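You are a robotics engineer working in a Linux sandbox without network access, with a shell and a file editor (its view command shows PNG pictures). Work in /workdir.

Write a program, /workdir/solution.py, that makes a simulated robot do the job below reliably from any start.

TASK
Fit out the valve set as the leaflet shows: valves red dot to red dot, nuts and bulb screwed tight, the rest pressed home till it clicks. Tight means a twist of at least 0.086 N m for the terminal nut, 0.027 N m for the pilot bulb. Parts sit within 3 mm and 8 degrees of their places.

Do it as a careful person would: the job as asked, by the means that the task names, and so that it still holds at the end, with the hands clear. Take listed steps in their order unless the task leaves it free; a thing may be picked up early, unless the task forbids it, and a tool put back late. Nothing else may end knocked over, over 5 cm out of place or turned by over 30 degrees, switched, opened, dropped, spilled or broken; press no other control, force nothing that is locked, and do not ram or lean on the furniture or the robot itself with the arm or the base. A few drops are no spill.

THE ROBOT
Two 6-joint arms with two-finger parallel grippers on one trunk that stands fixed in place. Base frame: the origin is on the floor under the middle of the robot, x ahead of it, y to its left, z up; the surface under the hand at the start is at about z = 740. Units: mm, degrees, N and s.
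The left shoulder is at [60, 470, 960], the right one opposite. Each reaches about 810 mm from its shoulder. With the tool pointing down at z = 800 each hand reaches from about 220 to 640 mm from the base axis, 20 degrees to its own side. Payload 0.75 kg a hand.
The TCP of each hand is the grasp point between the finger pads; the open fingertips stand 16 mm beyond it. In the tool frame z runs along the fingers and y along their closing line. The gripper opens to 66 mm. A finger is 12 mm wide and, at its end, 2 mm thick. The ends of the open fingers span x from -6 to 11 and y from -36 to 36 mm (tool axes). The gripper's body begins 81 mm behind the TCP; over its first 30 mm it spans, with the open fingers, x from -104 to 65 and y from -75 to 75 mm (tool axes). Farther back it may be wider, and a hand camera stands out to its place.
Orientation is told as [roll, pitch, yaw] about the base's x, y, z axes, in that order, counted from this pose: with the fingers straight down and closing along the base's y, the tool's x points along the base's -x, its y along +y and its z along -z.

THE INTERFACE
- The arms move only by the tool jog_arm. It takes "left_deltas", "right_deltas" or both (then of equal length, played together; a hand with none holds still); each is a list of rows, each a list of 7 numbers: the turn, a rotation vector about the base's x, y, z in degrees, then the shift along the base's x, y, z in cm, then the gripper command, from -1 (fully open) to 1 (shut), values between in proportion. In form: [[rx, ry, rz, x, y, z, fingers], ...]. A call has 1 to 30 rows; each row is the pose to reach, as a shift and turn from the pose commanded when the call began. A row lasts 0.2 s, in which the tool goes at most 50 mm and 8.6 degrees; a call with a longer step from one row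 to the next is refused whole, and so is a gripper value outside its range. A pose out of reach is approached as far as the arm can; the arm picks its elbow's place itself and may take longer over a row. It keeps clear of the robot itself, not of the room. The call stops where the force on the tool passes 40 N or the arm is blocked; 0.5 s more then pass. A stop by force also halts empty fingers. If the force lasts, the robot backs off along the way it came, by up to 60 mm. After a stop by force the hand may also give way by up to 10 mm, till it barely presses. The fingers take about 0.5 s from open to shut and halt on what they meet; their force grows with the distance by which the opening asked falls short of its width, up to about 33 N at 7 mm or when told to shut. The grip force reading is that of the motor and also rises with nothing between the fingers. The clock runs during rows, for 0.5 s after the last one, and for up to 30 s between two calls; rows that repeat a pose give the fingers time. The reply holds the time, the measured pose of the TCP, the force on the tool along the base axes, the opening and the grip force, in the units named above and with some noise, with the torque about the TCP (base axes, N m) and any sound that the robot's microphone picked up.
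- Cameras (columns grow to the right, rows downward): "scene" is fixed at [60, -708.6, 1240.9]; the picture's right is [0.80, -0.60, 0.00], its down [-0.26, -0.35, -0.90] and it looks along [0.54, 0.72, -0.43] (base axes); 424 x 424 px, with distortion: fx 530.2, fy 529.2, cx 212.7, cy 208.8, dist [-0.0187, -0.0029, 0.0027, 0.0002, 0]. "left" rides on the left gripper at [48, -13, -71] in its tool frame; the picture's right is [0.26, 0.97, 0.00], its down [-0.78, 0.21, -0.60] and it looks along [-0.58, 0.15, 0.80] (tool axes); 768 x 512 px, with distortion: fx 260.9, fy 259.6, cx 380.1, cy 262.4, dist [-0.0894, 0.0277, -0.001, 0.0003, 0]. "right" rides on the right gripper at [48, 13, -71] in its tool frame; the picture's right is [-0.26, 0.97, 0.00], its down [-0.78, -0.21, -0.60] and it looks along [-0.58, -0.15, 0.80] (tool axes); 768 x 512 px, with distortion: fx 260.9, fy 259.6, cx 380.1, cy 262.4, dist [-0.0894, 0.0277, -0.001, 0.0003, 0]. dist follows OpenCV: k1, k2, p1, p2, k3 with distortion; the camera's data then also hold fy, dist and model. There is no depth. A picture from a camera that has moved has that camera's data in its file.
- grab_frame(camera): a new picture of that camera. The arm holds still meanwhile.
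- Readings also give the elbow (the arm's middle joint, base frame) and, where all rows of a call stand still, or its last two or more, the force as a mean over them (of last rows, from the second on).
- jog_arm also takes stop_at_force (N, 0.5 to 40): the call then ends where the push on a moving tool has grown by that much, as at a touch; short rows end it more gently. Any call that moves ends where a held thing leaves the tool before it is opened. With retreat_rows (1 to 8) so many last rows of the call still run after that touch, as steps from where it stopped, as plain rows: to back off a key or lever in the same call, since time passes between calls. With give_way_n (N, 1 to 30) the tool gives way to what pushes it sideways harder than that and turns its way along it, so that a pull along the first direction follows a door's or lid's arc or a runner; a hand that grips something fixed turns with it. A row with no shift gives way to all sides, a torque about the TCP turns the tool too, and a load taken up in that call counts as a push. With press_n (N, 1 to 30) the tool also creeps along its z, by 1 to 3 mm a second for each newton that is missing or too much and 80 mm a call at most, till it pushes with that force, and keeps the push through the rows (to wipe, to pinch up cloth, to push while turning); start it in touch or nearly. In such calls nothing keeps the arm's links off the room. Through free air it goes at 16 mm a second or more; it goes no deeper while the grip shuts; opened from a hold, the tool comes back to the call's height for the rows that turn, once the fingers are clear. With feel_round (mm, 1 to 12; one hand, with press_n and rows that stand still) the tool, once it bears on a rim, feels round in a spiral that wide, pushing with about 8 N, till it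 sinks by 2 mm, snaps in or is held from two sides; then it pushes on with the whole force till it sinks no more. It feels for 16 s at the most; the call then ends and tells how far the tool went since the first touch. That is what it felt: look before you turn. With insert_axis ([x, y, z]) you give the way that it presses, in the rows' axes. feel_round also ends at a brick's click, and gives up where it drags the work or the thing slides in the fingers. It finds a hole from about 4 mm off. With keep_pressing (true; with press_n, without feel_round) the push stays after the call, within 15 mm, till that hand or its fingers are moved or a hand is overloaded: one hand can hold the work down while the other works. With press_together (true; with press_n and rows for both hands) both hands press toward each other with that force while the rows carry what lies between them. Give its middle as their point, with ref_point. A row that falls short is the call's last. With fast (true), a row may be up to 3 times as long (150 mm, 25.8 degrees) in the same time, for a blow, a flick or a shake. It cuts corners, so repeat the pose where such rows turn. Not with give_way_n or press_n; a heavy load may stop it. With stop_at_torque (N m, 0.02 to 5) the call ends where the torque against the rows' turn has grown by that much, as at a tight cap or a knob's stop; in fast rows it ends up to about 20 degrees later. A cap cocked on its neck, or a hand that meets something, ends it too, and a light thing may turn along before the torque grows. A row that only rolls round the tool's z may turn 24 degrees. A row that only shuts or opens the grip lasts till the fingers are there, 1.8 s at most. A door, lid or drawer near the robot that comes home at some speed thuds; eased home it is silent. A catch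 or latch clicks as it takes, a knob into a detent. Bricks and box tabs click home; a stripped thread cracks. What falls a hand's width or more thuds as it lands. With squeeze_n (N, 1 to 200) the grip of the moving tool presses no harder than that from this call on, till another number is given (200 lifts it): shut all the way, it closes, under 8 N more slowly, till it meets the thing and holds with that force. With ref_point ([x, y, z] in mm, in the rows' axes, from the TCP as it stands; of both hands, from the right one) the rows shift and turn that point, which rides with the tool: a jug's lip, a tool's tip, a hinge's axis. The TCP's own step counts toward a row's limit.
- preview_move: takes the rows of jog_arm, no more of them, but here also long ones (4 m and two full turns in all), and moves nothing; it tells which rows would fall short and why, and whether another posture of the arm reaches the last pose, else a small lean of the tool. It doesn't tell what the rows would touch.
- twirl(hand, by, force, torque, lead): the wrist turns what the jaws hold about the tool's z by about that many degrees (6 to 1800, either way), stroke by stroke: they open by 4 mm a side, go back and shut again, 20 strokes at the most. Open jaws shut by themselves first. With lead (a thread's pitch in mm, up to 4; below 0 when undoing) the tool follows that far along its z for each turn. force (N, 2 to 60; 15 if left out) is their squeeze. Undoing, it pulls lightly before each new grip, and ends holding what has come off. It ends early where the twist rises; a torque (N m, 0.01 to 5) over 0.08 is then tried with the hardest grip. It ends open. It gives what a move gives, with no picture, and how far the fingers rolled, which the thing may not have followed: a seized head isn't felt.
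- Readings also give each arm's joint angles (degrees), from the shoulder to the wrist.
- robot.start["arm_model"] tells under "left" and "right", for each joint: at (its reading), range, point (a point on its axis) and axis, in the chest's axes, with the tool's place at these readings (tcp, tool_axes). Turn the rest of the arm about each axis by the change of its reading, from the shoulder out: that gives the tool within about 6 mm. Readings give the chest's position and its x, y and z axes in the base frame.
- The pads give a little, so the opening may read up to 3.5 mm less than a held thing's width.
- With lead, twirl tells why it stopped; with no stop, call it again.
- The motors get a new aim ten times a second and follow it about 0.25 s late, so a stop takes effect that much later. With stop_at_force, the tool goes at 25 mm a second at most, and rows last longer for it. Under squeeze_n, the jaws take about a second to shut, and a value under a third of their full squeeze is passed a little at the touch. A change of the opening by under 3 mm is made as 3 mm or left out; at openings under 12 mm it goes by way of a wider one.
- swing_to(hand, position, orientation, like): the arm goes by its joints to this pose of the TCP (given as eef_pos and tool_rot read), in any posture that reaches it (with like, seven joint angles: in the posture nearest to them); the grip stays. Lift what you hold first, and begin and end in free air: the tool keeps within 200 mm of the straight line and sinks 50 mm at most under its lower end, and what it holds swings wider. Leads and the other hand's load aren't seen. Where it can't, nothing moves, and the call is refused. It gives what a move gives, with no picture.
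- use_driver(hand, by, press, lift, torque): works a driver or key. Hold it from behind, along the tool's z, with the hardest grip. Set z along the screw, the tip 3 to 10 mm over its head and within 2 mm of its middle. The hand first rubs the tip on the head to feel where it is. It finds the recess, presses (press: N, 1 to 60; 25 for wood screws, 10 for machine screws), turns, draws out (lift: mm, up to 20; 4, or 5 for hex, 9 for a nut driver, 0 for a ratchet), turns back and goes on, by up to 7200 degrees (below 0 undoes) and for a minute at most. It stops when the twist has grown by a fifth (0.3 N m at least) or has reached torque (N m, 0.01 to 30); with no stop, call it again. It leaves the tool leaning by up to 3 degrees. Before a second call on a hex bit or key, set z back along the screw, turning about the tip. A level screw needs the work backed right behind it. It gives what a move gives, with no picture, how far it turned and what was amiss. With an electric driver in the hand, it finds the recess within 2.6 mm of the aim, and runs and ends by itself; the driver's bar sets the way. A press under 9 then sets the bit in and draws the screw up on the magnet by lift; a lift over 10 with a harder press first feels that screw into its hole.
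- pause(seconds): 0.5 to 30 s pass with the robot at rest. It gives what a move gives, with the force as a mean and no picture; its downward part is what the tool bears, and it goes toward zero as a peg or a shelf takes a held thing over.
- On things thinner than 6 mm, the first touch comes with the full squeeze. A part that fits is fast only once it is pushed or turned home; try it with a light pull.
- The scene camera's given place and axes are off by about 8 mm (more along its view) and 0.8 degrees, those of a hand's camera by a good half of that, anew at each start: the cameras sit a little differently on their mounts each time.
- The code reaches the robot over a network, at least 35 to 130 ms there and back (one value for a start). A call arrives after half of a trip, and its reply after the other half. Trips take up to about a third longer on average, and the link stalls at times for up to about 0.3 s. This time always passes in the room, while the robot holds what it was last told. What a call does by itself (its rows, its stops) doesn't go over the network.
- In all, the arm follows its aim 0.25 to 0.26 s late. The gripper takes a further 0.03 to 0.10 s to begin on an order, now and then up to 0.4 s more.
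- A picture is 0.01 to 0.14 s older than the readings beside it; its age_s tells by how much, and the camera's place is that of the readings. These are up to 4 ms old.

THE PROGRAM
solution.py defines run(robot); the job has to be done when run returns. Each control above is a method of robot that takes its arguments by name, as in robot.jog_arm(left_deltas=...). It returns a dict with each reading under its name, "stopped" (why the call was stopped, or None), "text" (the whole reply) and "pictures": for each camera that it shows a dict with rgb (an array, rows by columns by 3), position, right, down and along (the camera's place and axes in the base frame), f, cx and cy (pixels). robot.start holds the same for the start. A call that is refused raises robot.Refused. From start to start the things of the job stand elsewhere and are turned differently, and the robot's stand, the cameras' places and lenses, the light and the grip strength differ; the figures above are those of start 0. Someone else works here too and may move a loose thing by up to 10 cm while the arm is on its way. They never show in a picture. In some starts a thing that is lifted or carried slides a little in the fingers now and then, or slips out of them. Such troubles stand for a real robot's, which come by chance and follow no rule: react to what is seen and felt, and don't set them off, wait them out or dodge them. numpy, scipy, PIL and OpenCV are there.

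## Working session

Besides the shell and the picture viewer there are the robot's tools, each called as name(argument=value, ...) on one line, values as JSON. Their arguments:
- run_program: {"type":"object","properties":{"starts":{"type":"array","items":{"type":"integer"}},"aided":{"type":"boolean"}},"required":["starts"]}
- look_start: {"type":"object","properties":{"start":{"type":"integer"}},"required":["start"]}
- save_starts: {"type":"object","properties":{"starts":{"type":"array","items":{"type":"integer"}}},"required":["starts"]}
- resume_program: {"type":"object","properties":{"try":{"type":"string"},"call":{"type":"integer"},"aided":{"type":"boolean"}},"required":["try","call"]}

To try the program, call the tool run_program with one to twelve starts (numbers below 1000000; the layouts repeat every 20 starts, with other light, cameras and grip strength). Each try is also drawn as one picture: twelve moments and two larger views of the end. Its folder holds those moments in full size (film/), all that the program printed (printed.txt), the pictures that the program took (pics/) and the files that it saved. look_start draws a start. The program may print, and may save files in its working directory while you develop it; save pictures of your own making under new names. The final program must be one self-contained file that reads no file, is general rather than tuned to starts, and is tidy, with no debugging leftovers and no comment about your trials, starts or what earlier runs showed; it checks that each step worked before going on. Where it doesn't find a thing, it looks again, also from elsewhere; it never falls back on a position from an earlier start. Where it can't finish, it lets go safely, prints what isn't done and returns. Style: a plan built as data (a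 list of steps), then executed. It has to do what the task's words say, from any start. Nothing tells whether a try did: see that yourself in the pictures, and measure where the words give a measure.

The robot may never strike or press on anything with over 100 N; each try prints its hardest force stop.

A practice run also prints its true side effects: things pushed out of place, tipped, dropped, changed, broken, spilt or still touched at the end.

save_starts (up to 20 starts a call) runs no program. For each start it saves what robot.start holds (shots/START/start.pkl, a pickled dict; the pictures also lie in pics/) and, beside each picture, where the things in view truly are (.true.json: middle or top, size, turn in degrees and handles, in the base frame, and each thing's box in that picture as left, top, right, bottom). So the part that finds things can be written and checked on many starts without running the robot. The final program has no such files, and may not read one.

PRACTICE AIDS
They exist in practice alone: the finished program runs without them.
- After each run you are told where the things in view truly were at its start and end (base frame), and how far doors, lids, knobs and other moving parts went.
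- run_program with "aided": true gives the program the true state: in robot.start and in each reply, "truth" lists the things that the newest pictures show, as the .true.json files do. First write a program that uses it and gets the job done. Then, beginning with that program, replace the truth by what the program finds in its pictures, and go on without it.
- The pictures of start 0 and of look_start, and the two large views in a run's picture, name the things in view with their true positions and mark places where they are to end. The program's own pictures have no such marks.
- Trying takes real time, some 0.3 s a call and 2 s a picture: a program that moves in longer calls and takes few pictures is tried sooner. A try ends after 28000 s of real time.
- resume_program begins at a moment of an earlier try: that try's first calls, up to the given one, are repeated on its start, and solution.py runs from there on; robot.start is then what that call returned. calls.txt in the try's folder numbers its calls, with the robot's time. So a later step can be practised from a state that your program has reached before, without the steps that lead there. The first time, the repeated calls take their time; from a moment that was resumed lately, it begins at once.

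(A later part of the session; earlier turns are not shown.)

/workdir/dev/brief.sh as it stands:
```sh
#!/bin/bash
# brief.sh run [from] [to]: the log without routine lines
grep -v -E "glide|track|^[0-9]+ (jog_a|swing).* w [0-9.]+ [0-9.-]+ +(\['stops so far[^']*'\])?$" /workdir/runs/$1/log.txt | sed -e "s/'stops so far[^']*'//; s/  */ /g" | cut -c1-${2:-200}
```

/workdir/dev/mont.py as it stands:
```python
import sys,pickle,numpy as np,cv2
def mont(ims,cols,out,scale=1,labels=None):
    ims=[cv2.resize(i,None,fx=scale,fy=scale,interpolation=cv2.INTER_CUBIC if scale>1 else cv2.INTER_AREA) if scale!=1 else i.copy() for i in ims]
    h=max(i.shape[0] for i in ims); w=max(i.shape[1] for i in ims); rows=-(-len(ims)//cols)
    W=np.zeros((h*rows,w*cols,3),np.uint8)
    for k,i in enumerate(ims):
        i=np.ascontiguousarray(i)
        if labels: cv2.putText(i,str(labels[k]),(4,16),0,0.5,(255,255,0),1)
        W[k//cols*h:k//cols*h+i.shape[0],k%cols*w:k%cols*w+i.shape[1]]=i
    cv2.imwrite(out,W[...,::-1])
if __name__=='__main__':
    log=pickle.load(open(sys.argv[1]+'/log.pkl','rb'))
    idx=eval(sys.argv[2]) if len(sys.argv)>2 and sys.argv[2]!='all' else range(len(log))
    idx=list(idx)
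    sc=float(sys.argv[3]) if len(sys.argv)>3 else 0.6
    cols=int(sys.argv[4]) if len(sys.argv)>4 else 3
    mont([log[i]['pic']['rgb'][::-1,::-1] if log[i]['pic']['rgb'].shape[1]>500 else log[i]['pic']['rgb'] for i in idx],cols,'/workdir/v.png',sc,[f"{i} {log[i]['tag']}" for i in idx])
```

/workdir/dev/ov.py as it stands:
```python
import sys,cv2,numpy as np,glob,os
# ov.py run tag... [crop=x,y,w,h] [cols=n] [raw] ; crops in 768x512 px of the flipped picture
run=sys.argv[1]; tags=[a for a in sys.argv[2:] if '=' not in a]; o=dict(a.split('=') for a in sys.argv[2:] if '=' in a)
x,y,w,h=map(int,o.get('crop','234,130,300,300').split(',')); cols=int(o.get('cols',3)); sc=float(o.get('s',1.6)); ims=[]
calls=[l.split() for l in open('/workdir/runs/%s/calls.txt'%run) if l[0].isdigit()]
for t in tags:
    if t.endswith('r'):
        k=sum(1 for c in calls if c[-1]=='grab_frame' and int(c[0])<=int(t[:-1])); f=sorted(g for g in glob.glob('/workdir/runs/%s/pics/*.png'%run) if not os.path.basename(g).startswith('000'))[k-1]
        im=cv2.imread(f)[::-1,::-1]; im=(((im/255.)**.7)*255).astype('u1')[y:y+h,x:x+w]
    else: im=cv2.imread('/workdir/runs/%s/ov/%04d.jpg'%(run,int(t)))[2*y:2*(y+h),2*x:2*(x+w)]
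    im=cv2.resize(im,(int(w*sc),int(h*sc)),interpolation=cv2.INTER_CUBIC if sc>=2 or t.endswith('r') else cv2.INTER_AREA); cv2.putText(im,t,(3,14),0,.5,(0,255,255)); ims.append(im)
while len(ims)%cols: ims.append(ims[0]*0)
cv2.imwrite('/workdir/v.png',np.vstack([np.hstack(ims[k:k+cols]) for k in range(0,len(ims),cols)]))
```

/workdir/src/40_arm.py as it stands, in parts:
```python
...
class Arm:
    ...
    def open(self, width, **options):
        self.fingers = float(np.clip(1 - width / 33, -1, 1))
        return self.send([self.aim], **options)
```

```bash
cd /workdir; dev/brief.sh 012_start14 230 | sed -n 1,175p
```

```text
 [3] find rack sup 0.63 n 566 [0.63]
 [4] find board sup 0.60 n 761 [0.6]
 [6] find case sup 0.66 n 736 [0.66]
 [14] ===== resistor
 [14] grasp right 4.14 24.00
 [19] part resistor sup 0.47 n 108 score 14.26 [-0.14 0.1 -0.08 -0. 0.09 -0.34]
23 jog_a r1 t22.0 [552.3, -244.7, 764.7] F [3.9, 1.9, 0.0] T [-0.03, -0.04, 0.01] w 40.8 33.0 {'squeeze_n': 200} 
 [23] closed 40.80 moved [-0.26 0.41 -0.72 -0.18 -0.02 0.3 ]
 [23] offcentre 0.21
 [25] part resistor sup 0.58 n 115 score 21.40 [ 0.13 0.46 -0.46 -0.45 1.04 -0.09]
 [29] part resistor sup 0.59 n 114 score 22.03 [-0.08 0.26 0.03 -0.02 0.2 0.88]
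 [31] part resistor sup 0.58 n 113 score 21.81 [-0.02 -0.09 0.11 0.12 0.18 0.22]
 [33] STATE [0.52 1.82 6.66] tilt [ 1.28 -22.98] F [ 3.5 3.8 -1.9] w 40.80
 [34] STATE [0.14 2.84 6.2 ] tilt [ 1.47 -23.28] F [-1.4 0.1 4.2] w 40.80
 [35] STATE [0.16 2.84 5.79] tilt [ 1.4 -23.29] F [-3.8 -4.7 5. ] w 40.80
 [36] STATE [0.05 3.34 5.21] tilt [ 1.46 -23.33] F [ 1.3 2.6 11.1] w 40.80
 [37] STATE [0.18 3.02 3.99] tilt [ 1.34 -23.24] F [ 0.3 0. 13.3] w 40.80
 [38] STATE [0.27 3.12 3.89] tilt [ 1.32 -23.24] F [-2.3 -3. 17.7] w 40.80
 [39] STATE [0.24 3.25 3.8 ] tilt [ 1.44 -23.31] F [-0.9 -2. 21.1] w 40.80
 [40] STATE [0.34 3.25 3.8 ] tilt [ 1.43 -23.3 ] F [ 2.3 1.7 24.2] w 40.80
 [41] STATE [0.44 3.26 3.59] tilt [ 1.41 -23.29] F [ 1.2 1.5 27.2] w 40.80
42 jog_a r3 t42.5 [496.2, -24.3, 811.9] F [3.7, 4.1, 27.8] T [-0.11, 0.0, -0.11] w 40.8 33.3 ['heard: snap']
 [42] STATE [ 1.2 3.51 -0.13] tilt [ 1.26 -23.13] F [ 3.7 4.1 27.8] w 40.80
 [43] part resistor sup 0.67 n 99 score 25.56 [-0.05 0.12 0.57 0.11 -0.3 -0.33]
 [43] STATE [0.96 3.16 0.33] tilt [ 0.99 -23.22] F [ 3.7 4.1 27.8] w 40.80
 [47] part resistor sup 0.73 n 98 score 29.22 [ 0.76 0.16 0.01 -0.13 -0.05 0.86]
 [51] top [0.37 1.33 1.45] [ 4.1 4.1 -0.7]
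 [52] top [-0.16 -0.09 -1.6 ] [ 2.6 3.9 11.3]
 [53] top [-0.02 -0.22 -1.61] [-2.8 -3.5 17.1]
 [54] top [ 0.15 -0.32 -1.62] [-0.7 -0.4 26.8]
 [55] top [ 0.04 -0.41 -1.61] [-5.7 -7.2 27. ]
 [56] top [ 0.26 -0.42 -1.72] [ 2.8 3.5 34.4]
57 jog_a r3 t57.5 [498.9, -22.1, 825.8] F [-2.3, -1.6, 1.8] T [0.06, 0.04, -0.01] w 19.8 0.2 stopped in row 3 (right hand): the force on the tool passed its limit at 43 N (the readings are from after the stop); the commanded pose 
 [57] top [-0.25 0.07 -1.41] [-2.3 -1.6 1.8]
 [59] part resistor sup 0.73 n 112 score 30.95 [ 0.97 0.23 -0.17 -0.2 -0.33 -0.1 ]
 [59] ===== pilot bulb
 [63] part pilot bulb sup 0.65 n 30 score 10.17 [ 0.12 0.2 -0.22 0.04 -0.04 -0. ]
66 jog_a r1 t68.0 [498.6, -301.5, 778.6] F [0.0, 0.0, 3.9] T [-0.11, 0.03, 0.04] w 14.9 9.0 {'squeeze_n': 10} []
 [66] closed 14.90 moved [ 1.1 -0.37 1.54 0.43 0.06 -0.11]
 [66] offcentre 0.56
 [68] part pilot bulb sup 0.45 n 38 score 8.11 [ 0.1 1.05 -0.62 3.5 -0.57 0.01]
 [75] part pilot bulb sup 0.72 n 39 score 19.81 [-0.13 -0.58 0.62 -0.91 0.49 0. ]
 [77] part pilot bulb sup 0.70 n 38 score 18.78 [-0.07 0.08 0.19 0.47 0.1 0. ]
 [79] STATE [ 0.86 0.15 11.61] tilt [-0.06 0.27] F [-7.2 -6.5 -0.6] w 14.90
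 [80] STATE [0.32 0.05 5.7 ] tilt [ 0.14 -0.01] F [2.1 1.4 1.3] w 14.90
 [81] STATE [ 0.2 -0.8 4. ] tilt [-0.17 0.23] F [-0.4 -0.4 3.3] w 14.90
 [82] STATE [ 0.19 -0.7 4. ] tilt [-0.16 0.22] F [-4.2 -2.8 6.9] w 14.90
 [83] part pilot bulb sup 0.75 n 29 score 15.15 [-0.14 0.19 -0.95 -0.43 0.6 -0. ]
 [83] STATE [-0.55 0.05 3.02] tilt [0.08 0.85] F [-4.2 -2.8 6.9] w 14.90
84 jog_a r1 t86.4 [498.0, -118.8, 828.8] F [-3.3, -2.8, 6.5] T [-0.06, 0.08, 0.01] w 14.9 9.6 {'squeeze_n': 10} []
85 jog_a r15 t90.3 [497.9, -124.2, 827.6] F [4.7, 1.1, 8.9] T [-0.09, 0.1, 0.12] w 14.9 8.8 {'stop_at_torque': 0.05} []
 [85] stroke 0 tz 0.12 e6 -0.17 q6 78.12 None
 [85] STATE [0.33 0.51 2.06] tilt [-0.36 0.12] F [4.7 1.1 8.9] w 14.90
88 jog_a r1 t96.2 [497.7, -119.0, 826.4] F [2.4, 3.0, 5.1] T [-0.05, 0.15, -0.06] w 15.0 7.5 {'squeeze_n': 10} []
89 jog_a r15 t101.0 [497.7, -124.0, 825.4] F [3.8, 3.0, 8.2] T [-0.06, 0.11, 0.1] w 15.0 7.9 {'stop_at_torque': 0.05} []
 [89] stroke 1 tz 0.10 e6 -0.46 q6 77.84 None
 [89] STATE [ 0.14 0.31 -0.14] tilt [-0.35 0.12] F [3.8 3. 8.2] w 15.00
 [92] part pilot bulb sup 0.71 n 34 score 16.35 [-0.18 0.18 -0.98 -0.79 -0.51 -0. ]
 [92] HEIGHT 2.04
93 jog_a r1 t107.0 [497.8, -119.1, 824.0] F [-5.5, -4.9, -0.5] T [0.13, -0.13, -0.02] w 14.9 9.3 {'squeeze_n': 10} []
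94 jog_a r15 t110.6 [497.8, -123.9, 823.6] F [4.9, 4.5, 6.2] T [-0.01, 0.05, 0.07] w 14.9 9.3 {'stop_at_torque': 0.05} []
 [94] stroke 2 tz 0.07 e6 -0.21 q6 78.08 None
 [94] STATE [ 0.15 0.46 -1.96] tilt [-0.53 0.15] F [4.9 4.5 6.2] w 14.90
97 jog_a r1 t116.5 [498.0, -118.4, 824.3] F [3.3, 3.3, 4.7] T [-0.08, 0.06, -0.02] w 15.0 9.6 {'squeeze_n': 10} []
98 jog_a r15 t121.2 [498.0, -124.5, 823.1] F [6.8, 3.5, 6.6] T [-0.06, 0.05, 0.11] w 15.0 9.3 {'stop_at_torque': 0.05} []
 [98] stroke 3 tz 0.11 e6 -0.64 q6 77.65 None
 [98] STATE [ 0.56 0.66 -2.42] tilt [-0.19 0.21] F [6.8 3.5 6.6] w 15.00
 [101] part pilot bulb sup 0.67 n 34 score 15.14 [-0.18 0.24 -1.15 -0.97 -0.58 0. ]
 [101] HEIGHT 0.89
102 jog_a r1 t127.5 [497.8, -118.8, 825.6] F [4.9, 3.5, 6.0] T [-0.12, 0.07, -0.05] w 15.1 7.5 {'squeeze_n': 10} []
103 jog_a r15 t131.4 [498.0, -124.2, 824.5] F [3.5, 2.3, 9.1] T [-0.09, 0.12, 0.1] w 15.1 7.9 {'stop_at_torque': 0.05} []
 [103] stroke 4 tz 0.10 e6 -0.38 q6 77.93 None
 [103] STATE [ 0.21 0.83 -0.93] tilt [-0.26 -0.08] F [3.5 2.3 9.1] w 15.10
106 jog_a r1 t137.5 [498.0, -118.7, 823.0] F [-5.2, -5.6, 0.0] T [0.09, -0.11, -0.02] w 15.1 9.5 {'squeeze_n': 10} []
107 jog_a r15 t141.1 [498.1, -124.5, 822.0] F [5.4, 4.6, 5.2] T [-0.01, 0.09, 0.04] w 15.1 9.5 {'stop_at_torque': 0.05} []
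 [107] stroke 5 tz 0.04 e6 -0.26 q6 78.06 None
 [107] STATE [ 0.5 0.78 -3.41] tilt [-0.27 0.26] F [5.4 4.6 5.2] w 15.10
 [110] part pilot bulb sup 0.68 n 32 score 14.54 [-0.4 -0.13 -0.13 -0.46 0.04 -0. ]
 [110] HEIGHT 0.76
111 jog_a r1 t147.3 [497.4, -119.4, 820.8] F [6.5, 5.7, 4.5] T [0.02, 0.17, -0.05] w 15.2 8.5 {'squeeze_n': 10} []
112 jog_a r15 t153.3 [497.0, -123.2, 820.4] F [6.1, 3.1, 5.6] T [-0.02, 0.09, 0.07] w 15.2 8.2 {'stop_at_torque': 0.05} []
 [112] stroke 6 tz 0.07 e6 -0.43 q6 77.83 None
 [112] STATE [-0.56 -0.36 -5.18] tilt [-0.34 0.08] F [6.1 3.1 5.6] w 15.20
115 jog_a r1 t159.6 [498.2, -118.6, 823.1] F [-7.0, -5.8, 0.0] T [0.09, -0.14, 0.02] w 15.1 8.0 {'squeeze_n': 10} []
116 jog_a r15 t163.2 [498.2, -124.6, 822.0] F [5.6, 2.7, 6.1] T [-0.03, 0.08, 0.13] w 15.1 8.2 {'stop_at_torque': 0.05} []
 [116] stroke 7 tz 0.13 e6 -0.31 q6 77.96 None
 [116] STATE [ 0.89 0.79 -3.59] tilt [-0.49 0.24] F [5.6 2.7 6.1] w 15.10
 [119] part pilot bulb sup 0.64 n 33 score 14.08 [-0.28 -0.1 -0.81 -0.41 0.21 -0. ]
 [119] HEIGHT -0.05
120 jog_a r1 t169.6 [498.2, -118.5, 822.9] F [-1.2, -0.5, 1.7] T [0.06, -0.07, -0.02] w 15.1 7.8 {'squeeze_n': 10} []
121 jog_a r15 t174.0 [497.6, -123.8, 820.4] F [6.2, 4.2, 6.5] T [0.03, 0.03, 0.17] w 15.1 7.7 {'stop_at_torque': 0.05} []
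 [121] stroke 8 tz 0.17 e6 -0.44 q6 77.82 None
 [121] STATE [ 0.01 0.31 -5.17] tilt [-0.37 0.17] F [6.2 4.2 6.5] w 15.10
124 jog_a r1 t179.9 [497.6, -119.1, 821.0] F [4.6, 3.9, 1.3] T [-0.09, 0.05, -0.1] w 15.0 8.2 {'squeeze_n': 10} []
125 jog_a r15 t184.2 [497.1, -123.4, 820.6] F [4.8, 3.7, 6.3] T [0.0, 0.07, 0.13] w 15.1 7.6 {'stop_at_torque': 0.05} []
 [125] stroke 9 tz 0.13 e6 -0.17 q6 78.10 None
 [125] STATE [-0.35 -0.25 -4.97] tilt [-0.45 0.28] F [4.8 3.7 6.3] w 15.10
 [128] part pilot bulb sup 0.63 n 33 score 13.70 [-0.23 0.03 -0.24 -0.72 -0.13 0. ]
 [128] HEIGHT -0.29
129 jog_a r1 t190.4 [497.7, -119.0, 820.6] F [3.7, 3.7, 1.2] T [-0.07, 0.09, -0.04] w 15.0 8.9 {'squeeze_n': 10} []
130 jog_a r15 t195.5 [496.9, -123.1, 820.5] F [6.1, 2.8, 6.6] T [-0.02, 0.04, 0.13] w 15.0 9.3 {'stop_at_torque': 0.05} []
 [130] stroke 10 tz 0.13 e6 -0.20 q6 78.08 None
 [130] STATE [-0.72 -0.32 -5.19] tilt [-0.43 0.15] F [6.1 2.8 6.6] w 15.00
133 jog_a r1 t201.3 [497.6, -119.0, 821.6] F [4.6, 3.8, 3.8] T [-0.11, 0.08, -0.03] w 14.9 10.1 {'squeeze_n': 10} []
134 jog_a r15 t205.6 [497.3, -123.7, 820.5] F [5.7, 2.9, 6.0] T [-0.01, 0.04, 0.12] w 15.0 10.1 {'stop_at_torque': 0.05} []
 [134] stroke 11 tz 0.12 e6 -0.38 q6 77.90 None
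 [134] STATE [-0.13 0.11 -5.2 ] tilt [-0.43 0.14] F [5.7 2.9 6. ] w 15.00
 [137] part pilot bulb sup 0.68 n 33 score 15.27 [-0.26 0. -0.3 -0.59 -0.54 -0. ]
 [137] HEIGHT -0.58
138 jog_a r1 t211.5 [497.7, -119.0, 822.5] F [-1.8, -2.9, 0.4] T [-0.01, -0.07, 0.03] w 15.0 7.6 {'squeeze_n': 10} []
139 jog_a r15 t215.1 [497.7, -124.0, 820.5] F [5.6, 3.6, 6.0] T [-0.03, 0.02, 0.15] w 15.1 7.9 {'stop_at_torque': 0.05} []
 [139] stroke 12 tz 0.15 e6 -0.40 q6 77.86 None
 [139] STATE [ 0.15 0.36 -4.96] tilt [-0.28 0.14] F [5.6 3.6 6. ] w 15.10
142 jog_a r1 t221.1 [498.0, -119.0, 820.9] F [4.3, 4.1, 5.7] T [-0.06, 0.18, -0.06] w 15.0 8.0 {'squeeze_n': 10} []
143 jog_a r15 t225.8 [497.3, -123.7, 820.8] F [6.7, 3.1, 6.9] T [-0.06, 0.06, 0.15] w 15.1 7.8 {'stop_at_torque': 0.05} []
 [143] stroke 13 tz 0.15 e6 -0.42 q6 77.83 None
 [143] STATE [ 0.05 -0.14 -4.69] tilt [-0.61 0.28] F [6.7 3.1 6.9] w 15.10
 [146] part pilot bulb sup 0.68 n 34 score 15.98 [-0.13 0.06 0.22 -0.6 -0.28 -0. ]
 [146] HEIGHT -0.36
147 jog_a r1 t232.2 [497.7, -118.7, 821.9] F [2.5, 1.6, 4.4] T [-0.04, 0.0, -0.08] w 15.0 7.3 {'squeeze_n': 10} []
148 jog_a r15 t236.7 [497.6, -123.7, 820.6] F [5.2, 3.4, 6.2] T [-0.01, 0.01, 0.16] w 15.1 8.1 {'stop_at_torque': 0.05} []
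 [148] stroke 14 tz 0.16 e6 -0.56 q6 77.70 None
 [148] STATE [-0.07 0.22 -4.91] tilt [-0.4 0.33] F [5.2 3.4 6.2] w 15.10
151 jog_a r1 t242.8 [497.6, -119.1, 820.8] F [3.2, 1.9, 2.0] T [0.02, 0.13, 0.02] w 15.1 8.2 {'squeeze_n': 10} []
152 jog_a r15 t247.5 [497.0, -123.1, 820.5] F [2.4, 1.9, 5.7] T [-0.01, -0.08, 0.15] w 15.1 8.4 {'stop_at_torque': 0.05} []
 [152] stroke 15 tz 0.15 e6 -0.62 q6 77.65 None
 [152] STATE [-0.65 -0.28 -5.02] tilt [-0.39 0.11] F [2.4 1.9 5.7] w 15.10
 [155] part pilot bulb sup 0.66 n 32 score 14.12 [-0.39 -0.07 0.23 -0.47 0.06 -0. ]
 [155] HEIGHT -0.14
156 jog_a r1 t253.7 [498.7, -118.2, 822.6] F [-0.7, 0.4, 0.3] T [0.1, -0.09, -0.02] w 15.0 7.7 {'squeeze_n': 10} []
157 jog_a r15 t257.3 [497.6, -124.0, 820.5] F [4.3, 3.9, 7.1] T [-0.03, 0.03, 0.17] w 15.1 8.4 {'stop_at_torque': 0.05} []
 [157] stroke 16 tz 0.17 e6 -0.46 q6 77.82 None
 [157] STATE [ 0.4 0.25 -5.09] tilt [-0.78 0.15] F [4.3 3.9 7.1] w 15.10
160 jog_a r1 t263.7 [498.6, -118.2, 823.0] F [-4.7, -3.6, 1.0] T [0.09, -0.08, -0.04] w 14.9 10.0 {'squeeze_n': 10} []
161 jog_a r15 t267.3 [497.7, -124.1, 820.5] F [5.3, 3.2, 6.5] T [-0.01, -0.01, 0.19] w 15.0 10.0 {'stop_at_torque': 0.05} []
 [161] stroke 17 tz 0.19 e6 -0.15 q6 78.13 None
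 [161] STATE [ 0.27 0.42 -5.05] tilt [-0.41 0.14] F [5.3 3.2 6.5] w 15.00
 [164] part pilot bulb sup 0.68 n 34 score 15.99 [-0.16 0.03 -0.25 -0.58 -0.34 0. ]
 [164] HEIGHT -0.39
165 jog_a r1 t273.2 [498.0, -118.4, 820.5] F [3.5, 2.3, 2.5] T [0.02, -0.01, 0.0] w 15.1 8.3 {'squeeze_n': 10} []
166 jog_a r15 t277.6 [497.2, -123.2, 820.7] F [5.9, 2.8, 7.3] T [-0.04, 0.0, 0.13] w 15.1 7.8 {'stop_at_torque': 0.05} []
 [166] stroke 18 tz 0.13 e6 -0.31 q6 77.97 None
 [166] STATE [-0.4 -0.1 -4.93] tilt [-0.69 0.08] F [5.9 2.8 7.3] w 15.10
169 jog_a r1 t283.5 [497.2, -119.2, 822.1] F [0.3, 0.7, 3.4] T [-0.05, 0.16, 0.02] w 15.0 8.5 {'squeeze_n': 10} []
170 jog_a r15 t287.8 [497.8, -124.3, 820.5] F [5.5, 3.5, 6.5] T [-0.03, 0.04, 0.15] w 15.0 9.9 {'stop_at_torque': 0.05} []
 [170] stroke 19 tz 0.15 e6 -0.39 q6 77.89 None
 [170] STATE [ 0.51 0.47 -5.09] tilt [-0.43 0.26] F [5.5 3.5 6.5] w 15.00
 [173] part pilot bulb sup 0.66 n 34 score 15.15 [-0.15 0.05 -0.19 -0.73 -0.55 0. ]
 [173] HEIGHT -0.58
 [174] ===== copper strap
 [174] grasp right 2.41 8.00
 [178] part copper strap sup 0.44 n 183 score 16.61 [-0.28 0.1 -0.13 -0.17 0.08 -0.23]
182 jog_a r1 t302.7 [499.1, -238.3, 772.3] F [0.8, 0.8, 1.6] T [-0.07, -0.03, 0.05] w 11.0 33.2 {'squeeze_n': 200} []
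 [182] closed 11.00 moved [-0.09 0.11 0.01 -0.01 -0. -0. ]
 [182] offcentre 0.27
 [184] part copper strap sup 0.60 n 157 score 25.97 [ 0.95 0.19 -0.91 -0.17 1.51 -0.16]
 [187] part copper strap sup 0.54 n 152 score 22.67 [ 0.11 -0.12 0.17 -0.89 -0.21 0.03]
 [189] part copper strap sup 0.55 n 156 score 23.58 [-0.3 0.06 -0.36 -0.36 0.84 0.37]
 [190] STATE [ 0.54 0.33 12.47] tilt [-0.09 0.07] F [-2.8 -2.6 1.2] w 11.00
 [191] STATE [-0.27 0.26 7.87] tilt [-0.1 0.01] F [-0.8 -0.2 0.9] w 11.00
 [192] STATE [-0.3 0.4 4.36] tilt [-0.03 -0.04] F [0. 0.4 1.2] w 11.00
 [193] STATE [-0.27 0.02 -0.15] tilt [-0.12 0.02] F [-0.9 -1.2 4.6] w 11.00
 [194] part copper strap sup 0.59 n 127 score 23.52 [ 0.07 0.03 0.38 -0.02 -1.05 0.48]
 [194] STATE [-1.02 0.56 0.23] tilt [-1.05 0.01] F [-0.9 -1.2 4.6] w 11.00
 [198] part copper strap sup 0.61 n 120 score 21.60 [-2.13 0.73 -3.35 -0.67 1.12 -0.29]
 [198] ===== left nut
 [202] part left nut sup 0.50 n 71 score 12.60 [ 0.03 0.01 -0.12 0.04 -0.03 -0. ]
205 jog_a r1 t326.1 [422.0, -233.1, 765.1] F [-0.6, -0.5, 3.9] T [0.09, 0.04, 0.02] w 17.4 33.2 {'squeeze_n': 200} []
 [205] closed 17.40 moved [-0.01 -0.2 0.21 0.11 -0.03 0.09]
 [205] offcentre 0.32
 [207] part left nut sup 0.43 n 65 score 9.84 [ 0.26 0.56 -1.16 -0.37 -0.46 0.01]
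 [211] part left nut sup 0.66 n 65 score 20.98 [ 0.17 -0.06 0.12 0.02 -0.95 -0. ]
 [213] part left nut sup 0.72 n 65 score 24.34 [ 0.01 0.01 0.03 0.06 -0.13 -0. ]
 [214] STATE [ 0.19 -0.13 12.3 ] tilt [-0.03 0.17] F [-0.2 -0.7 1.2] w 17.40
 [215] STATE [0.43 0.16 6.5 ] tilt [0.05 0.09] F [-1. 0. 2.4] w 17.40
```

```bash
cd /workdir; dev/brief.sh 012_start14 200 | sed -n 176,400p | grep -v "jog_a r1 " | cut -c1-150 | awk 'NR<8 || /HEIGHT|stroke|STATE|stopped|heard/' | head -120; ls runs/012_start14; cat runs/012_start14/printed.txt | head -30
```

```text
 [216] STATE [0.19 0.32 4.6 ] tilt [ 0.17 -0.08] F [1.6 1.5 5.8] w 17.50
 [217] STATE [0.15 0.39 4.58] tilt [ 0.03 -0.02] F [-6.6 -7.1 6.8] w 17.50
 [218] part left nut sup 0.78 n 64 score 26.79 [ 0.04 0.14 -0.17 0.33 -0.65 -0.01]
 [218] STATE [0.51 0.11 4.45] tilt [-0.7 0.26] F [-6.6 -7.1 6.8] w 17.50
220 jog_a r15 t344.1 [431.7, -79.6, 827.1] F [-3.4, -6.0, 5.7] T [0.17, 0.06, 0.31] w 17.8 21.0 {'stop_at_torque': 0.12} []
 [220] stroke 0 tz 0.31 e6 -1.65 q6 172.65 None
 [220] STATE [ 0.98 -0.04 4.34] tilt [0.13 0.39] F [-3.4 -6. 5.7] w 17.80
 [224] stroke 1 tz 0.50 e6 -1.64 q6 172.66 None
 [224] STATE [-0.73 -0.6 -7.11] tilt [-0.22 0.15] F [ 3.4 1.7 -1.6] w 16.60
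 [227] HEIGHT 4.77
229 jog_a r15 t366.1 [430.1, -79.8, 815.4] F [1.7, 3.9, 1.1] T [-0.03, 0.08, 0.03] w 16.3 19.7 {'stop_at_torque': 0.12} stopped in row 13 (right hand)
 [229] stroke 2 tz 0.03 e6 0.00 q6 162.62 stopped in row 13 (right hand): the torque grew by the amount asked; the commanded pose is now the measured 
 [229] STATE [ 2.15 -0.58 -7.26] tilt [-0.49 0.37] F [1.7 3.9 1.1] w 16.30
 [232] HEIGHT 4.50
calls.txt
film
film.png
log.txt
ov
pics
printed.txt
solution.py
cpu 12 calls 233
```

```bash
cd /workdir; python dev/ov.py 012_start14 63 68 75 83 92 110 137 173 173r crop=284,150,200,200 s=2 cols=3; grep -n grab_frame runs/012_start14/calls.txt | sed -n 15,22p
```

```text
63:63 63.4 s grab_frame
68:68 69.5 s grab_frame
71:71 73.3 s grab_frame
75:75 78.1 s grab_frame
77:77 79.4 s grab_frame
83:83 85.5 s grab_frame
92:92 105.5 s grab_frame
101:101 125.9 s grab_frame
```

View /workdir/v.png

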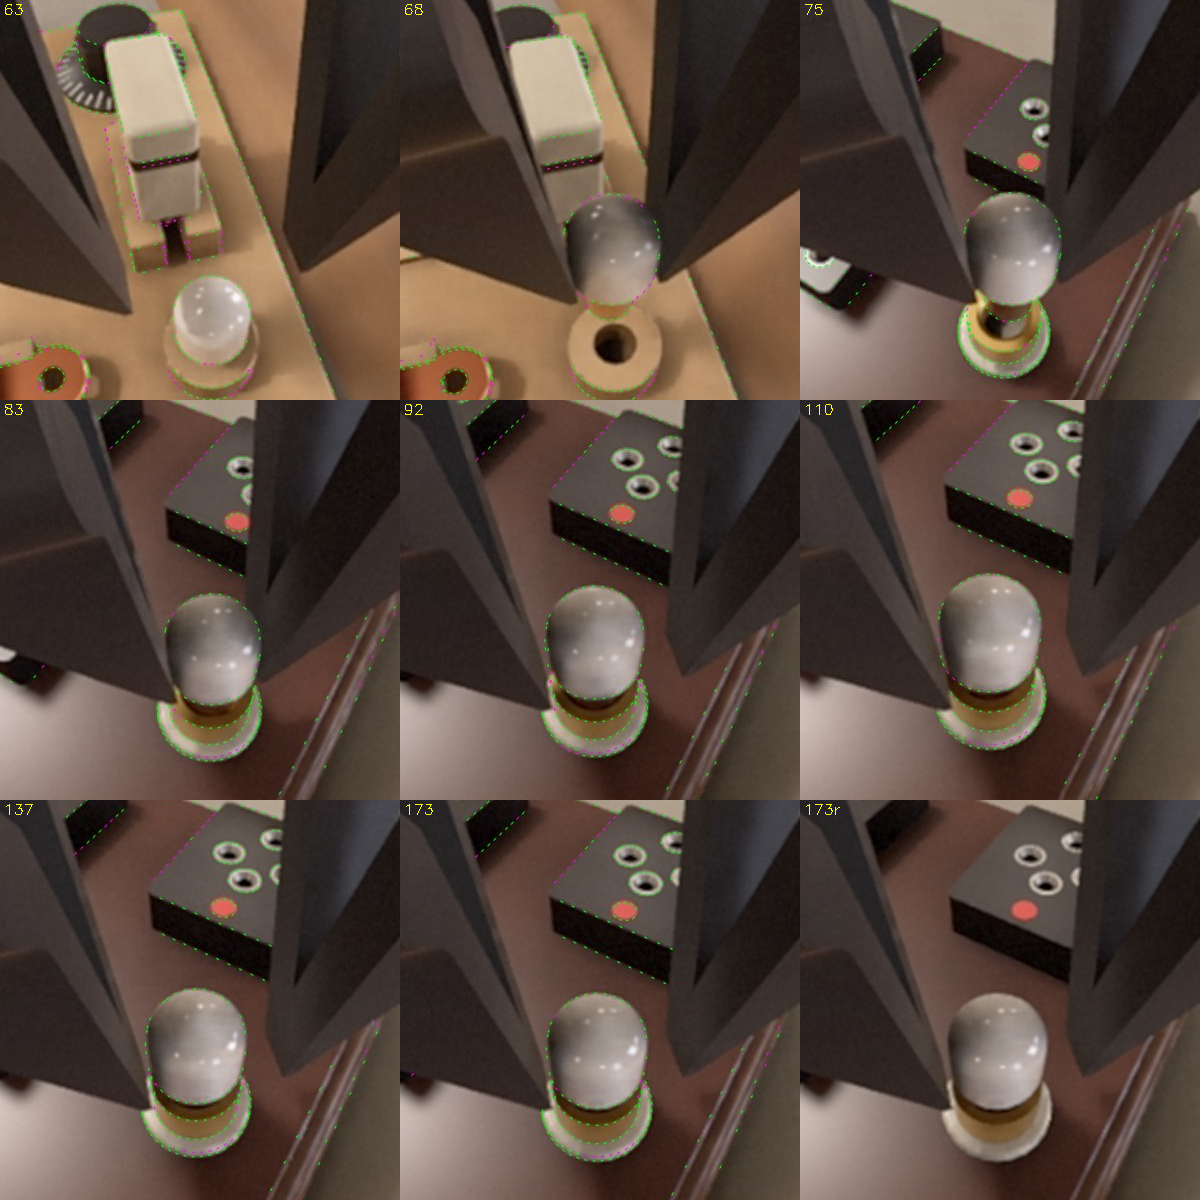

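```bash
cd /workdir; python dev/ov.py 012_start14 71r crop=184,60,400,330 s=2 cols=1; cp v.png v2.png; python dev/ov.py 012_start14 194 198 207 213 218 227 232 232r 227r crop=284,150,200,200 s=2 cols=3; dev/brief.sh 012_start14 250 | tail -22
```

```text
 [214] STATE [ 0.19 -0.13 12.3 ] tilt [-0.03 0.17] F [-0.2 -0.7 1.2] w 17.40
 [215] STATE [0.43 0.16 6.5 ] tilt [0.05 0.09] F [-1. 0. 2.4] w 17.40
 [216] STATE [0.19 0.32 4.6 ] tilt [ 0.17 -0.08] F [1.6 1.5 5.8] w 17.50
 [217] STATE [0.15 0.39 4.58] tilt [ 0.03 -0.02] F [-6.6 -7.1 6.8] w 17.50
 [218] part left nut sup 0.78 n 64 score 26.79 [ 0.04 0.14 -0.17 0.33 -0.65 -0.01]
 [218] STATE [0.51 0.11 4.45] tilt [-0.7 0.26] F [-6.6 -7.1 6.8] w 17.50
219 jog_a r1 t340.1 [436.5, -79.6, 827.2] F [-6.4, -7.1, 7.1] T [0.09, 0.14, -0.04] w 17.8 20.3 {'squeeze_n': 20} []
220 jog_a r15 t344.1 [431.7, -79.6, 827.1] F [-3.4, -6.0, 5.7] T [0.17, 0.06, 0.31] w 17.8 21.0 {'stop_at_torque': 0.12} []
 [220] stroke 0 tz 0.31 e6 -1.65 q6 172.65 None
 [220] STATE [ 0.98 -0.04 4.34] tilt [0.13 0.39] F [-3.4 -6. 5.7] w 17.80
223 jog_a r1 t349.8 [433.5, -78.1, 815.5] F [2.4, 2.7, 0.2] T [-0.13, 0.04, -0.18] w 17.8 18.1 {'squeeze_n': 20} []
224 jog_a r15 t355.8 [431.1, -77.8, 815.7] F [3.4, 1.7, -1.6] T [0.2, -0.04, 0.5] w 16.6 21.9 {'stop_at_torque': 0.12} []
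 [224] stroke 1 tz 0.50 e6 -1.64 q6 172.66 None
 [224] STATE [-0.73 -0.6 -7.11] tilt [-0.22 0.15] F [ 3.4 1.7 -1.6] w 16.60
 [227] part left nut sup 0.63 n 78 score 19.32 [ 0.24 -0.85 0.32 0.54 -0.32 -0. ]
 [227] HEIGHT 4.77
228 jog_a r1 t361.6 [430.6, -78.6, 813.8] F [1.8, 2.8, -0.6] T [0.11, -0.05, -0.14] w 18.1 17.9 {'squeeze_n': 20} []
229 jog_a r15 t366.1 [430.1, -79.8, 815.4] F [1.7, 3.9, 1.1] T [-0.03, 0.08, 0.03] w 16.3 19.7 {'stop_at_torque': 0.12} stopped in row 13 (right hand): the torque grew by the amount asked; the commanded pose is now the measured one [, 'stopped in row
 [229] stroke 2 tz 0.03 e6 0.00 q6 162.62 stopped in row 13 (right hand): the torque grew by the amount asked; the commanded pose is now the measured one
 [229] STATE [ 2.15 -0.58 -7.26] tilt [-0.49 0.37] F [1.7 3.9 1.1] w 16.30
 [232] part left nut sup 0.71 n 72 score 24.58 [ 0.22 -0.35 -0.27 -0.22 0.14 -0. ]
 [232] HEIGHT 4.50
```

View /workdir/v.png

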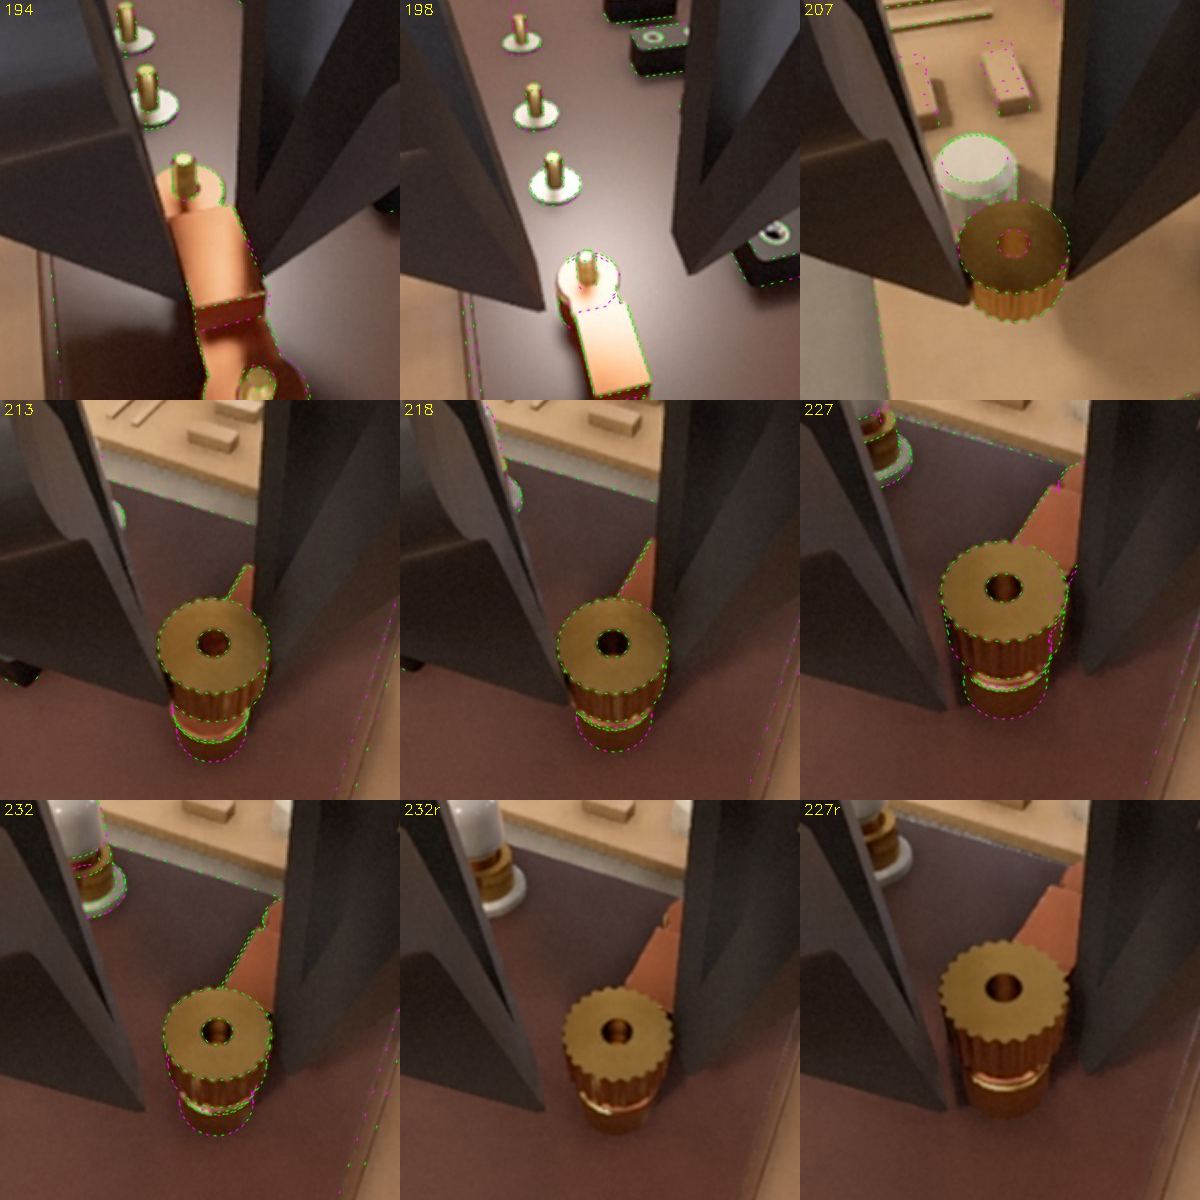

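View /workdir/v2.png

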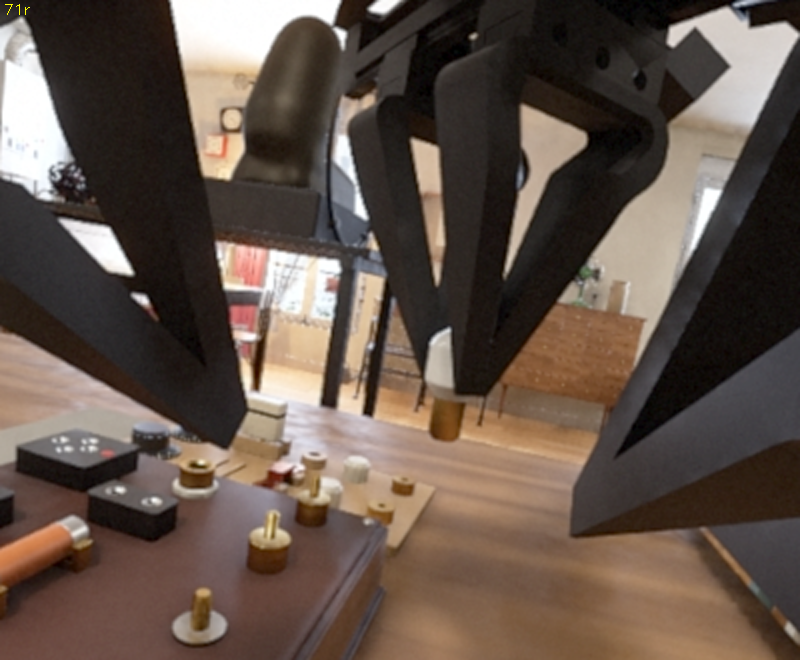

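```bash
cd /workdir; grep -E "^(21[6-9]|22[0-9]|23[0-9]|8[4-9]|9[0-4]) " runs/012_start14/log.txt | cut -c1-330
```

```text
84 jog_a r1 t86.4 [498.0, -118.8, 828.8] F [-3.3, -2.8, 6.5] T [-0.06, 0.08, 0.01] w 14.9 9.6 {'squeeze_n': 10}  ['stops so far: 1, the hardest at 43 N']
85 jog_a r15 t90.3 [497.9, -124.2, 827.6] F [4.7, 1.1, 8.9] T [-0.09, 0.1, 0.12] w 14.9 8.8 {'stop_at_torque': 0.05}  ['stops so far: 1, the hardest at 43 N']
86 jog_a r1 t91.3 [496.8, -124.0, 824.2] F [0.8, 0.0, 2.4] T [-0.04, 0.05, 0.07] w 23.9 0.2   ['stops so far: 1, the hardest at 43 N']
87 jog_a r15 t94.9 [500.1, -120.5, 826.3] F [-2.0, -1.5, 0.9] T [0.08, -0.03, -0.09] w 23.9 0.0   ['stops so far: 1, the hardest at 43 N']
88 jog_a r1 t96.2 [497.7, -119.0, 826.4] F [2.4, 3.0, 5.1] T [-0.05, 0.15, -0.06] w 15.0 7.5 {'squeeze_n': 10}  ['stops so far: 1, the hardest at 43 N']
89 jog_a r15 t101.0 [497.7, -124.0, 825.4] F [3.8, 3.0, 8.2] T [-0.06, 0.11, 0.1] w 15.0 7.9 {'stop_at_torque': 0.05}  ['stops so far: 1, the hardest at 43 N']
90 jog_a r1 t101.9 [496.2, -123.5, 823.7] F [1.8, 1.5, 1.2] T [-0.06, 0.02, 0.07] w 24.0 0.0   ['stops so far: 1, the hardest at 43 N']
91 jog_a r15 t105.5 [499.2, -121.5, 826.0] F [-4.8, -5.0, 0.7] T [0.05, -0.04, -0.07] w 24.0 0.0   ['stops so far: 1, the hardest at 43 N']
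93 jog_a r1 t107.0 [497.8, -119.1, 824.0] F [-5.5, -4.9, -0.5] T [0.13, -0.13, -0.02] w 14.9 9.3 {'squeeze_n': 10}  ['stops so far: 1, the hardest at 43 N']
94 jog_a r15 t110.6 [497.8, -123.9, 823.6] F [4.9, 4.5, 6.2] T [-0.01, 0.05, 0.07] w 14.9 9.3 {'stop_at_torque': 0.05}  ['stops so far: 1, the hardest at 43 N']
216 jog_a r3 t337.4 [436.4, -79.7, 827.2] F [1.6, 1.5, 5.8] T [-0.15, 0.27, -0.1] w 17.5 33.3   ['stops so far: 1, the hardest at 43 N']
217 jog_a r3 t338.6 [436.5, -79.6, 827.2] F [-6.6, -7.1, 6.8] T [0.06, 0.07, -0.03] w 17.5 32.7   ['stops so far: 1, the hardest at 43 N']
219 jog_a r1 t340.1 [436.5, -79.6, 827.2] F [-6.4, -7.1, 7.1] T [0.09, 0.14, -0.04] w 17.8 20.3 {'squeeze_n': 20}  ['stops so far: 1, the hardest at 43 N']
220 jog_a r15 t344.1 [431.7, -79.6, 827.1] F [-3.4, -6.0, 5.7] T [0.17, 0.06, 0.31] w 17.8 21.0 {'stop_at_torque': 0.12}  ['stops so far: 1, the hardest at 43 N']
221 jog_a r1 t345.1 [431.7, -80.8, 822.3] F [-1.0, -2.7, 1.0] T [0.0, 0.06, 0.34] w 25.7 0.0   ['stops so far: 1, the hardest at 43 N']
222 jog_a r15 t348.9 [431.5, -79.6, 814.6] F [1.2, 2.1, -1.7] T [-0.01, -0.01, -0.01] w 25.7 0.1   ['stops so far: 1, the hardest at 43 N']
223 jog_a r1 t349.8 [433.5, -78.1, 815.5] F [2.4, 2.7, 0.2] T [-0.13, 0.04, -0.18] w 17.8 18.1 {'squeeze_n': 20}  ['stops so far: 1, the hardest at 43 N']
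224 jog_a r15 t355.8 [431.1, -77.8, 815.7] F [3.4, 1.7, -1.6] T [0.2, -0.04, 0.5] w 16.6 21.9 {'stop_at_torque': 0.12}  ['stops so far: 1, the hardest at 43 N']
225 jog_a r1 t356.7 [429.9, -79.6, 815.4] F [2.8, 1.6, -0.8] T [0.03, -0.07, 0.35] w 25.7 0.1   ['stops so far: 1, the hardest at 43 N']
226 jog_a r15 t360.3 [432.1, -79.9, 813.4] F [3.4, 5.5, -1.6] T [-0.05, 0.0, -0.07] w 25.6 0.0   ['stops so far: 1, the hardest at 43 N']
228 jog_a r1 t361.6 [430.6, -78.6, 813.8] F [1.8, 2.8, -0.6] T [0.11, -0.05, -0.14] w 18.1 17.9 {'squeeze_n': 20}  ['stops so far: 1, the hardest at 43 N']
229 jog_a r15 t366.1 [430.1, -79.8, 815.4] F [1.7, 3.9, 1.1] T [-0.03, 0.08, 0.03] w 16.3 19.7 {'stop_at_torque': 0.12} stopped in row 13 (right hand): the torque grew by the amount asked; the commanded pose is now the measured one ['stops so far: 1, the hardest at 43 N', 'stopped in row 13 (right hand): the torque grew by the a
230 jog_a r1 t367.1 [430.1, -79.8, 815.4] F [0.8, 1.9, -0.1] T [0.01, 0.04, -0.08] w 26.3 0.0   ['stops so far: 1, the hardest at 43 N']
231 jog_a r15 t370.7 [433.1, -77.5, 827.8] F [-0.1, 0.1, -1.5] T [-0.02, -0.01, -0.04] w 26.3 0.1   ['stops so far: 1, the hardest at 43 N']
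233 jog_a r5 t372.5 [433.9, -70.4, 879.7] F [-1.0, -0.4, -3.6] T [0.01, -0.07, -0.05] w 26.3 0.1   ['stops so far: 1, the hardest at 43 N']
```

```bash
cd /workdir
cat dev/lib2.py dev/t15.py; ls shots | head -30; python - <<'E'
import json,glob
f=sorted(glob.glob('/workdir/shots/3/pics/*.true.json'))
print(f)
print(json.dumps(json.load(open(f[-1])))[:1500])
E
```

```text
import glob,pickle,sys,os,time,json
os.chdir('/workdir'); sys.path.insert(0,'/workdir/dev')
for _f in sorted(glob.glob('src/*.py'))+['dev/debug.py']: exec(compile(open(_f).read(),_f,'exec'))
from mont import mont
class Fake:
    def __init__(s,n=0): s.start=pickle.load(open('shots/%d/start.pkl'%n,'rb'))
from lib2 import *
def layout(n):
    W=furnish(Fake(n)); T={}
    for f in glob.glob('shots/%d/pics/*.true.json'%n):
        for t in json.load(open(f))['things']: T[t['name']]=t
    for st,cands in(('case',[('valve set case',(0,0))]),('board',[('copper strap',(-26,-19)),('resistor cartridge',(-25.8,30.55))]),('rack',[('blue valve',(25,32)),('yellow coil',(-33,0))])):
        nm,off=next(c for c in cands if c[0] in T); t=T[nm]
        W.stands[st].at=pose((*t['centre'][:2],TABLE),rz(t['yaw']))@pose((-off[0],-off[1],0))
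    return W,T
def leanof(h): return np.degrees(np.arcsin(-h[2,0]))
def describe(W,g,src,dst):
    a=g.arm; q0=W.joints(a,src@g.pick,STRAIGHT_WRIST); q1=W.joints(a,dst@g.place,STRAIGHT_WRIST)
    return '%s%+d c%.0f'%(a.side[0].upper(),round(leanof(dst@g.place)),g.cost)
if __name__=='__main__':
    W,T=layout(0)
    for k,t in T.items(): print(k,t['size'],t['foot_top_z'],end='; ')
    print()
    for n in range(20):
        W,T=layout(n); P=Planner(W); out=[]; t0=time.process_time(); case=W.stands['case']
        for st in PLAN:
            part=W.parts[st.name]; src=W.pose(part); seat=W.pose(case)@pose(np.add(st.seat,(0,0,PANEL)))
            g=P.grasp(part,src,seat); s=describe(W,g,src,seat) if g else '-'
            if g is None or g.cost>6:
                v=P.by_way_of_table(part,src,seat,bound=g.cost-2 if g else 60)
                if v: g2=P.grasp(part,v[1],seat); s+='(%s,%s)'%(describe(W,v[0],src,v[1]),describe(W,g2,v[1],seat))
            out.append(s); W.attach(part,case,seat)
        print(n,W.pose(case)[:2,3].astype(int),' '.join(out),'%.0fs'%(time.process_time()-t0))
0
1
10
11
12
13
14
15
16
17
18
19
2
3
4
5
6
7
8
9
['/workdir/shots/3/pics/000_left.true.json', '/workdir/shots/3/pics/000_right.true.json', '/workdir/shots/3/pics/000_scene.true.json']
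{"time_s": 0.0, "things": [{"name": "valve set case", "centre": [507.0, -1.0, 777.0], "size": [308.0, 198.0, 75.0], "yaw": -95.0, "tilt": 0, "foot_top_z": [740.0, 815.0], "box": [182, 207, 301, 282]}, {"name": "copper strap", "centre": [508.0, -238.0, 760.0], "size": [62.0, 16.0, 9.0], "yaw": -88.0, "tilt": 0, "foot_top_z": [756.0, 765.0], "box": [270, 280, 289, 294]}, {"name": "silvered valve", "centre": [471.0, 232.0, 791.0], "size": [41.0, 41.0, 87.0], "yaw": -97.0, "tilt": 0, "foot_top_z": [748.0, 835.0], "box": [185, 188, 200, 215]}, {"name": "silvered valve", "centre": [598.0, 216.0, 791.0], "size": [41.0, 41.0, 87.0], "yaw": -97.0, "tilt": 0, "foot_top_z": [748.0, 835.0], "box": [232, 185, 247, 211]}, {"name": "silvered valve", "centre": [407.0, 239.0, 791.0], "size": [41.0, 41.0, 87.0], "yaw": -97.0, "tilt": 0, "foot_top_z": [748.0, 835.0], "box": [160, 188, 176, 219]}, {"name": "blue valve", "centre": [535.0, 224.0, 791.0], "size": [41.0, 41.0, 87.0], "yaw": -97.0, "tilt": 0, "foot_top_z": [748.0, 835.0], "box": [209, 186, 223, 213]}, {"name": "red coil", "centre": [584.0, 276.0, 787.0], "size": [15.0, 50.0, 78.0], "yaw": -97.0, "tilt": 0, "foot_top_z": [748.0, 825.0], "box": [220, 183, 234, 208]}, {"name": "green coil", "centre": [435.0, 294.0, 787.0], "size": [15.0, 50.0, 78.0], "yaw": -97.0, "tilt": 0, "foot_top_z": [748.0, 825.0], "box": [168, 187, 182, 210]}, {"name": "yellow coil", "centre": [510.0, 285.0, 787.0], "size": [15.0, 50.0, 78.0], "yaw": -97.0, "tilt
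```

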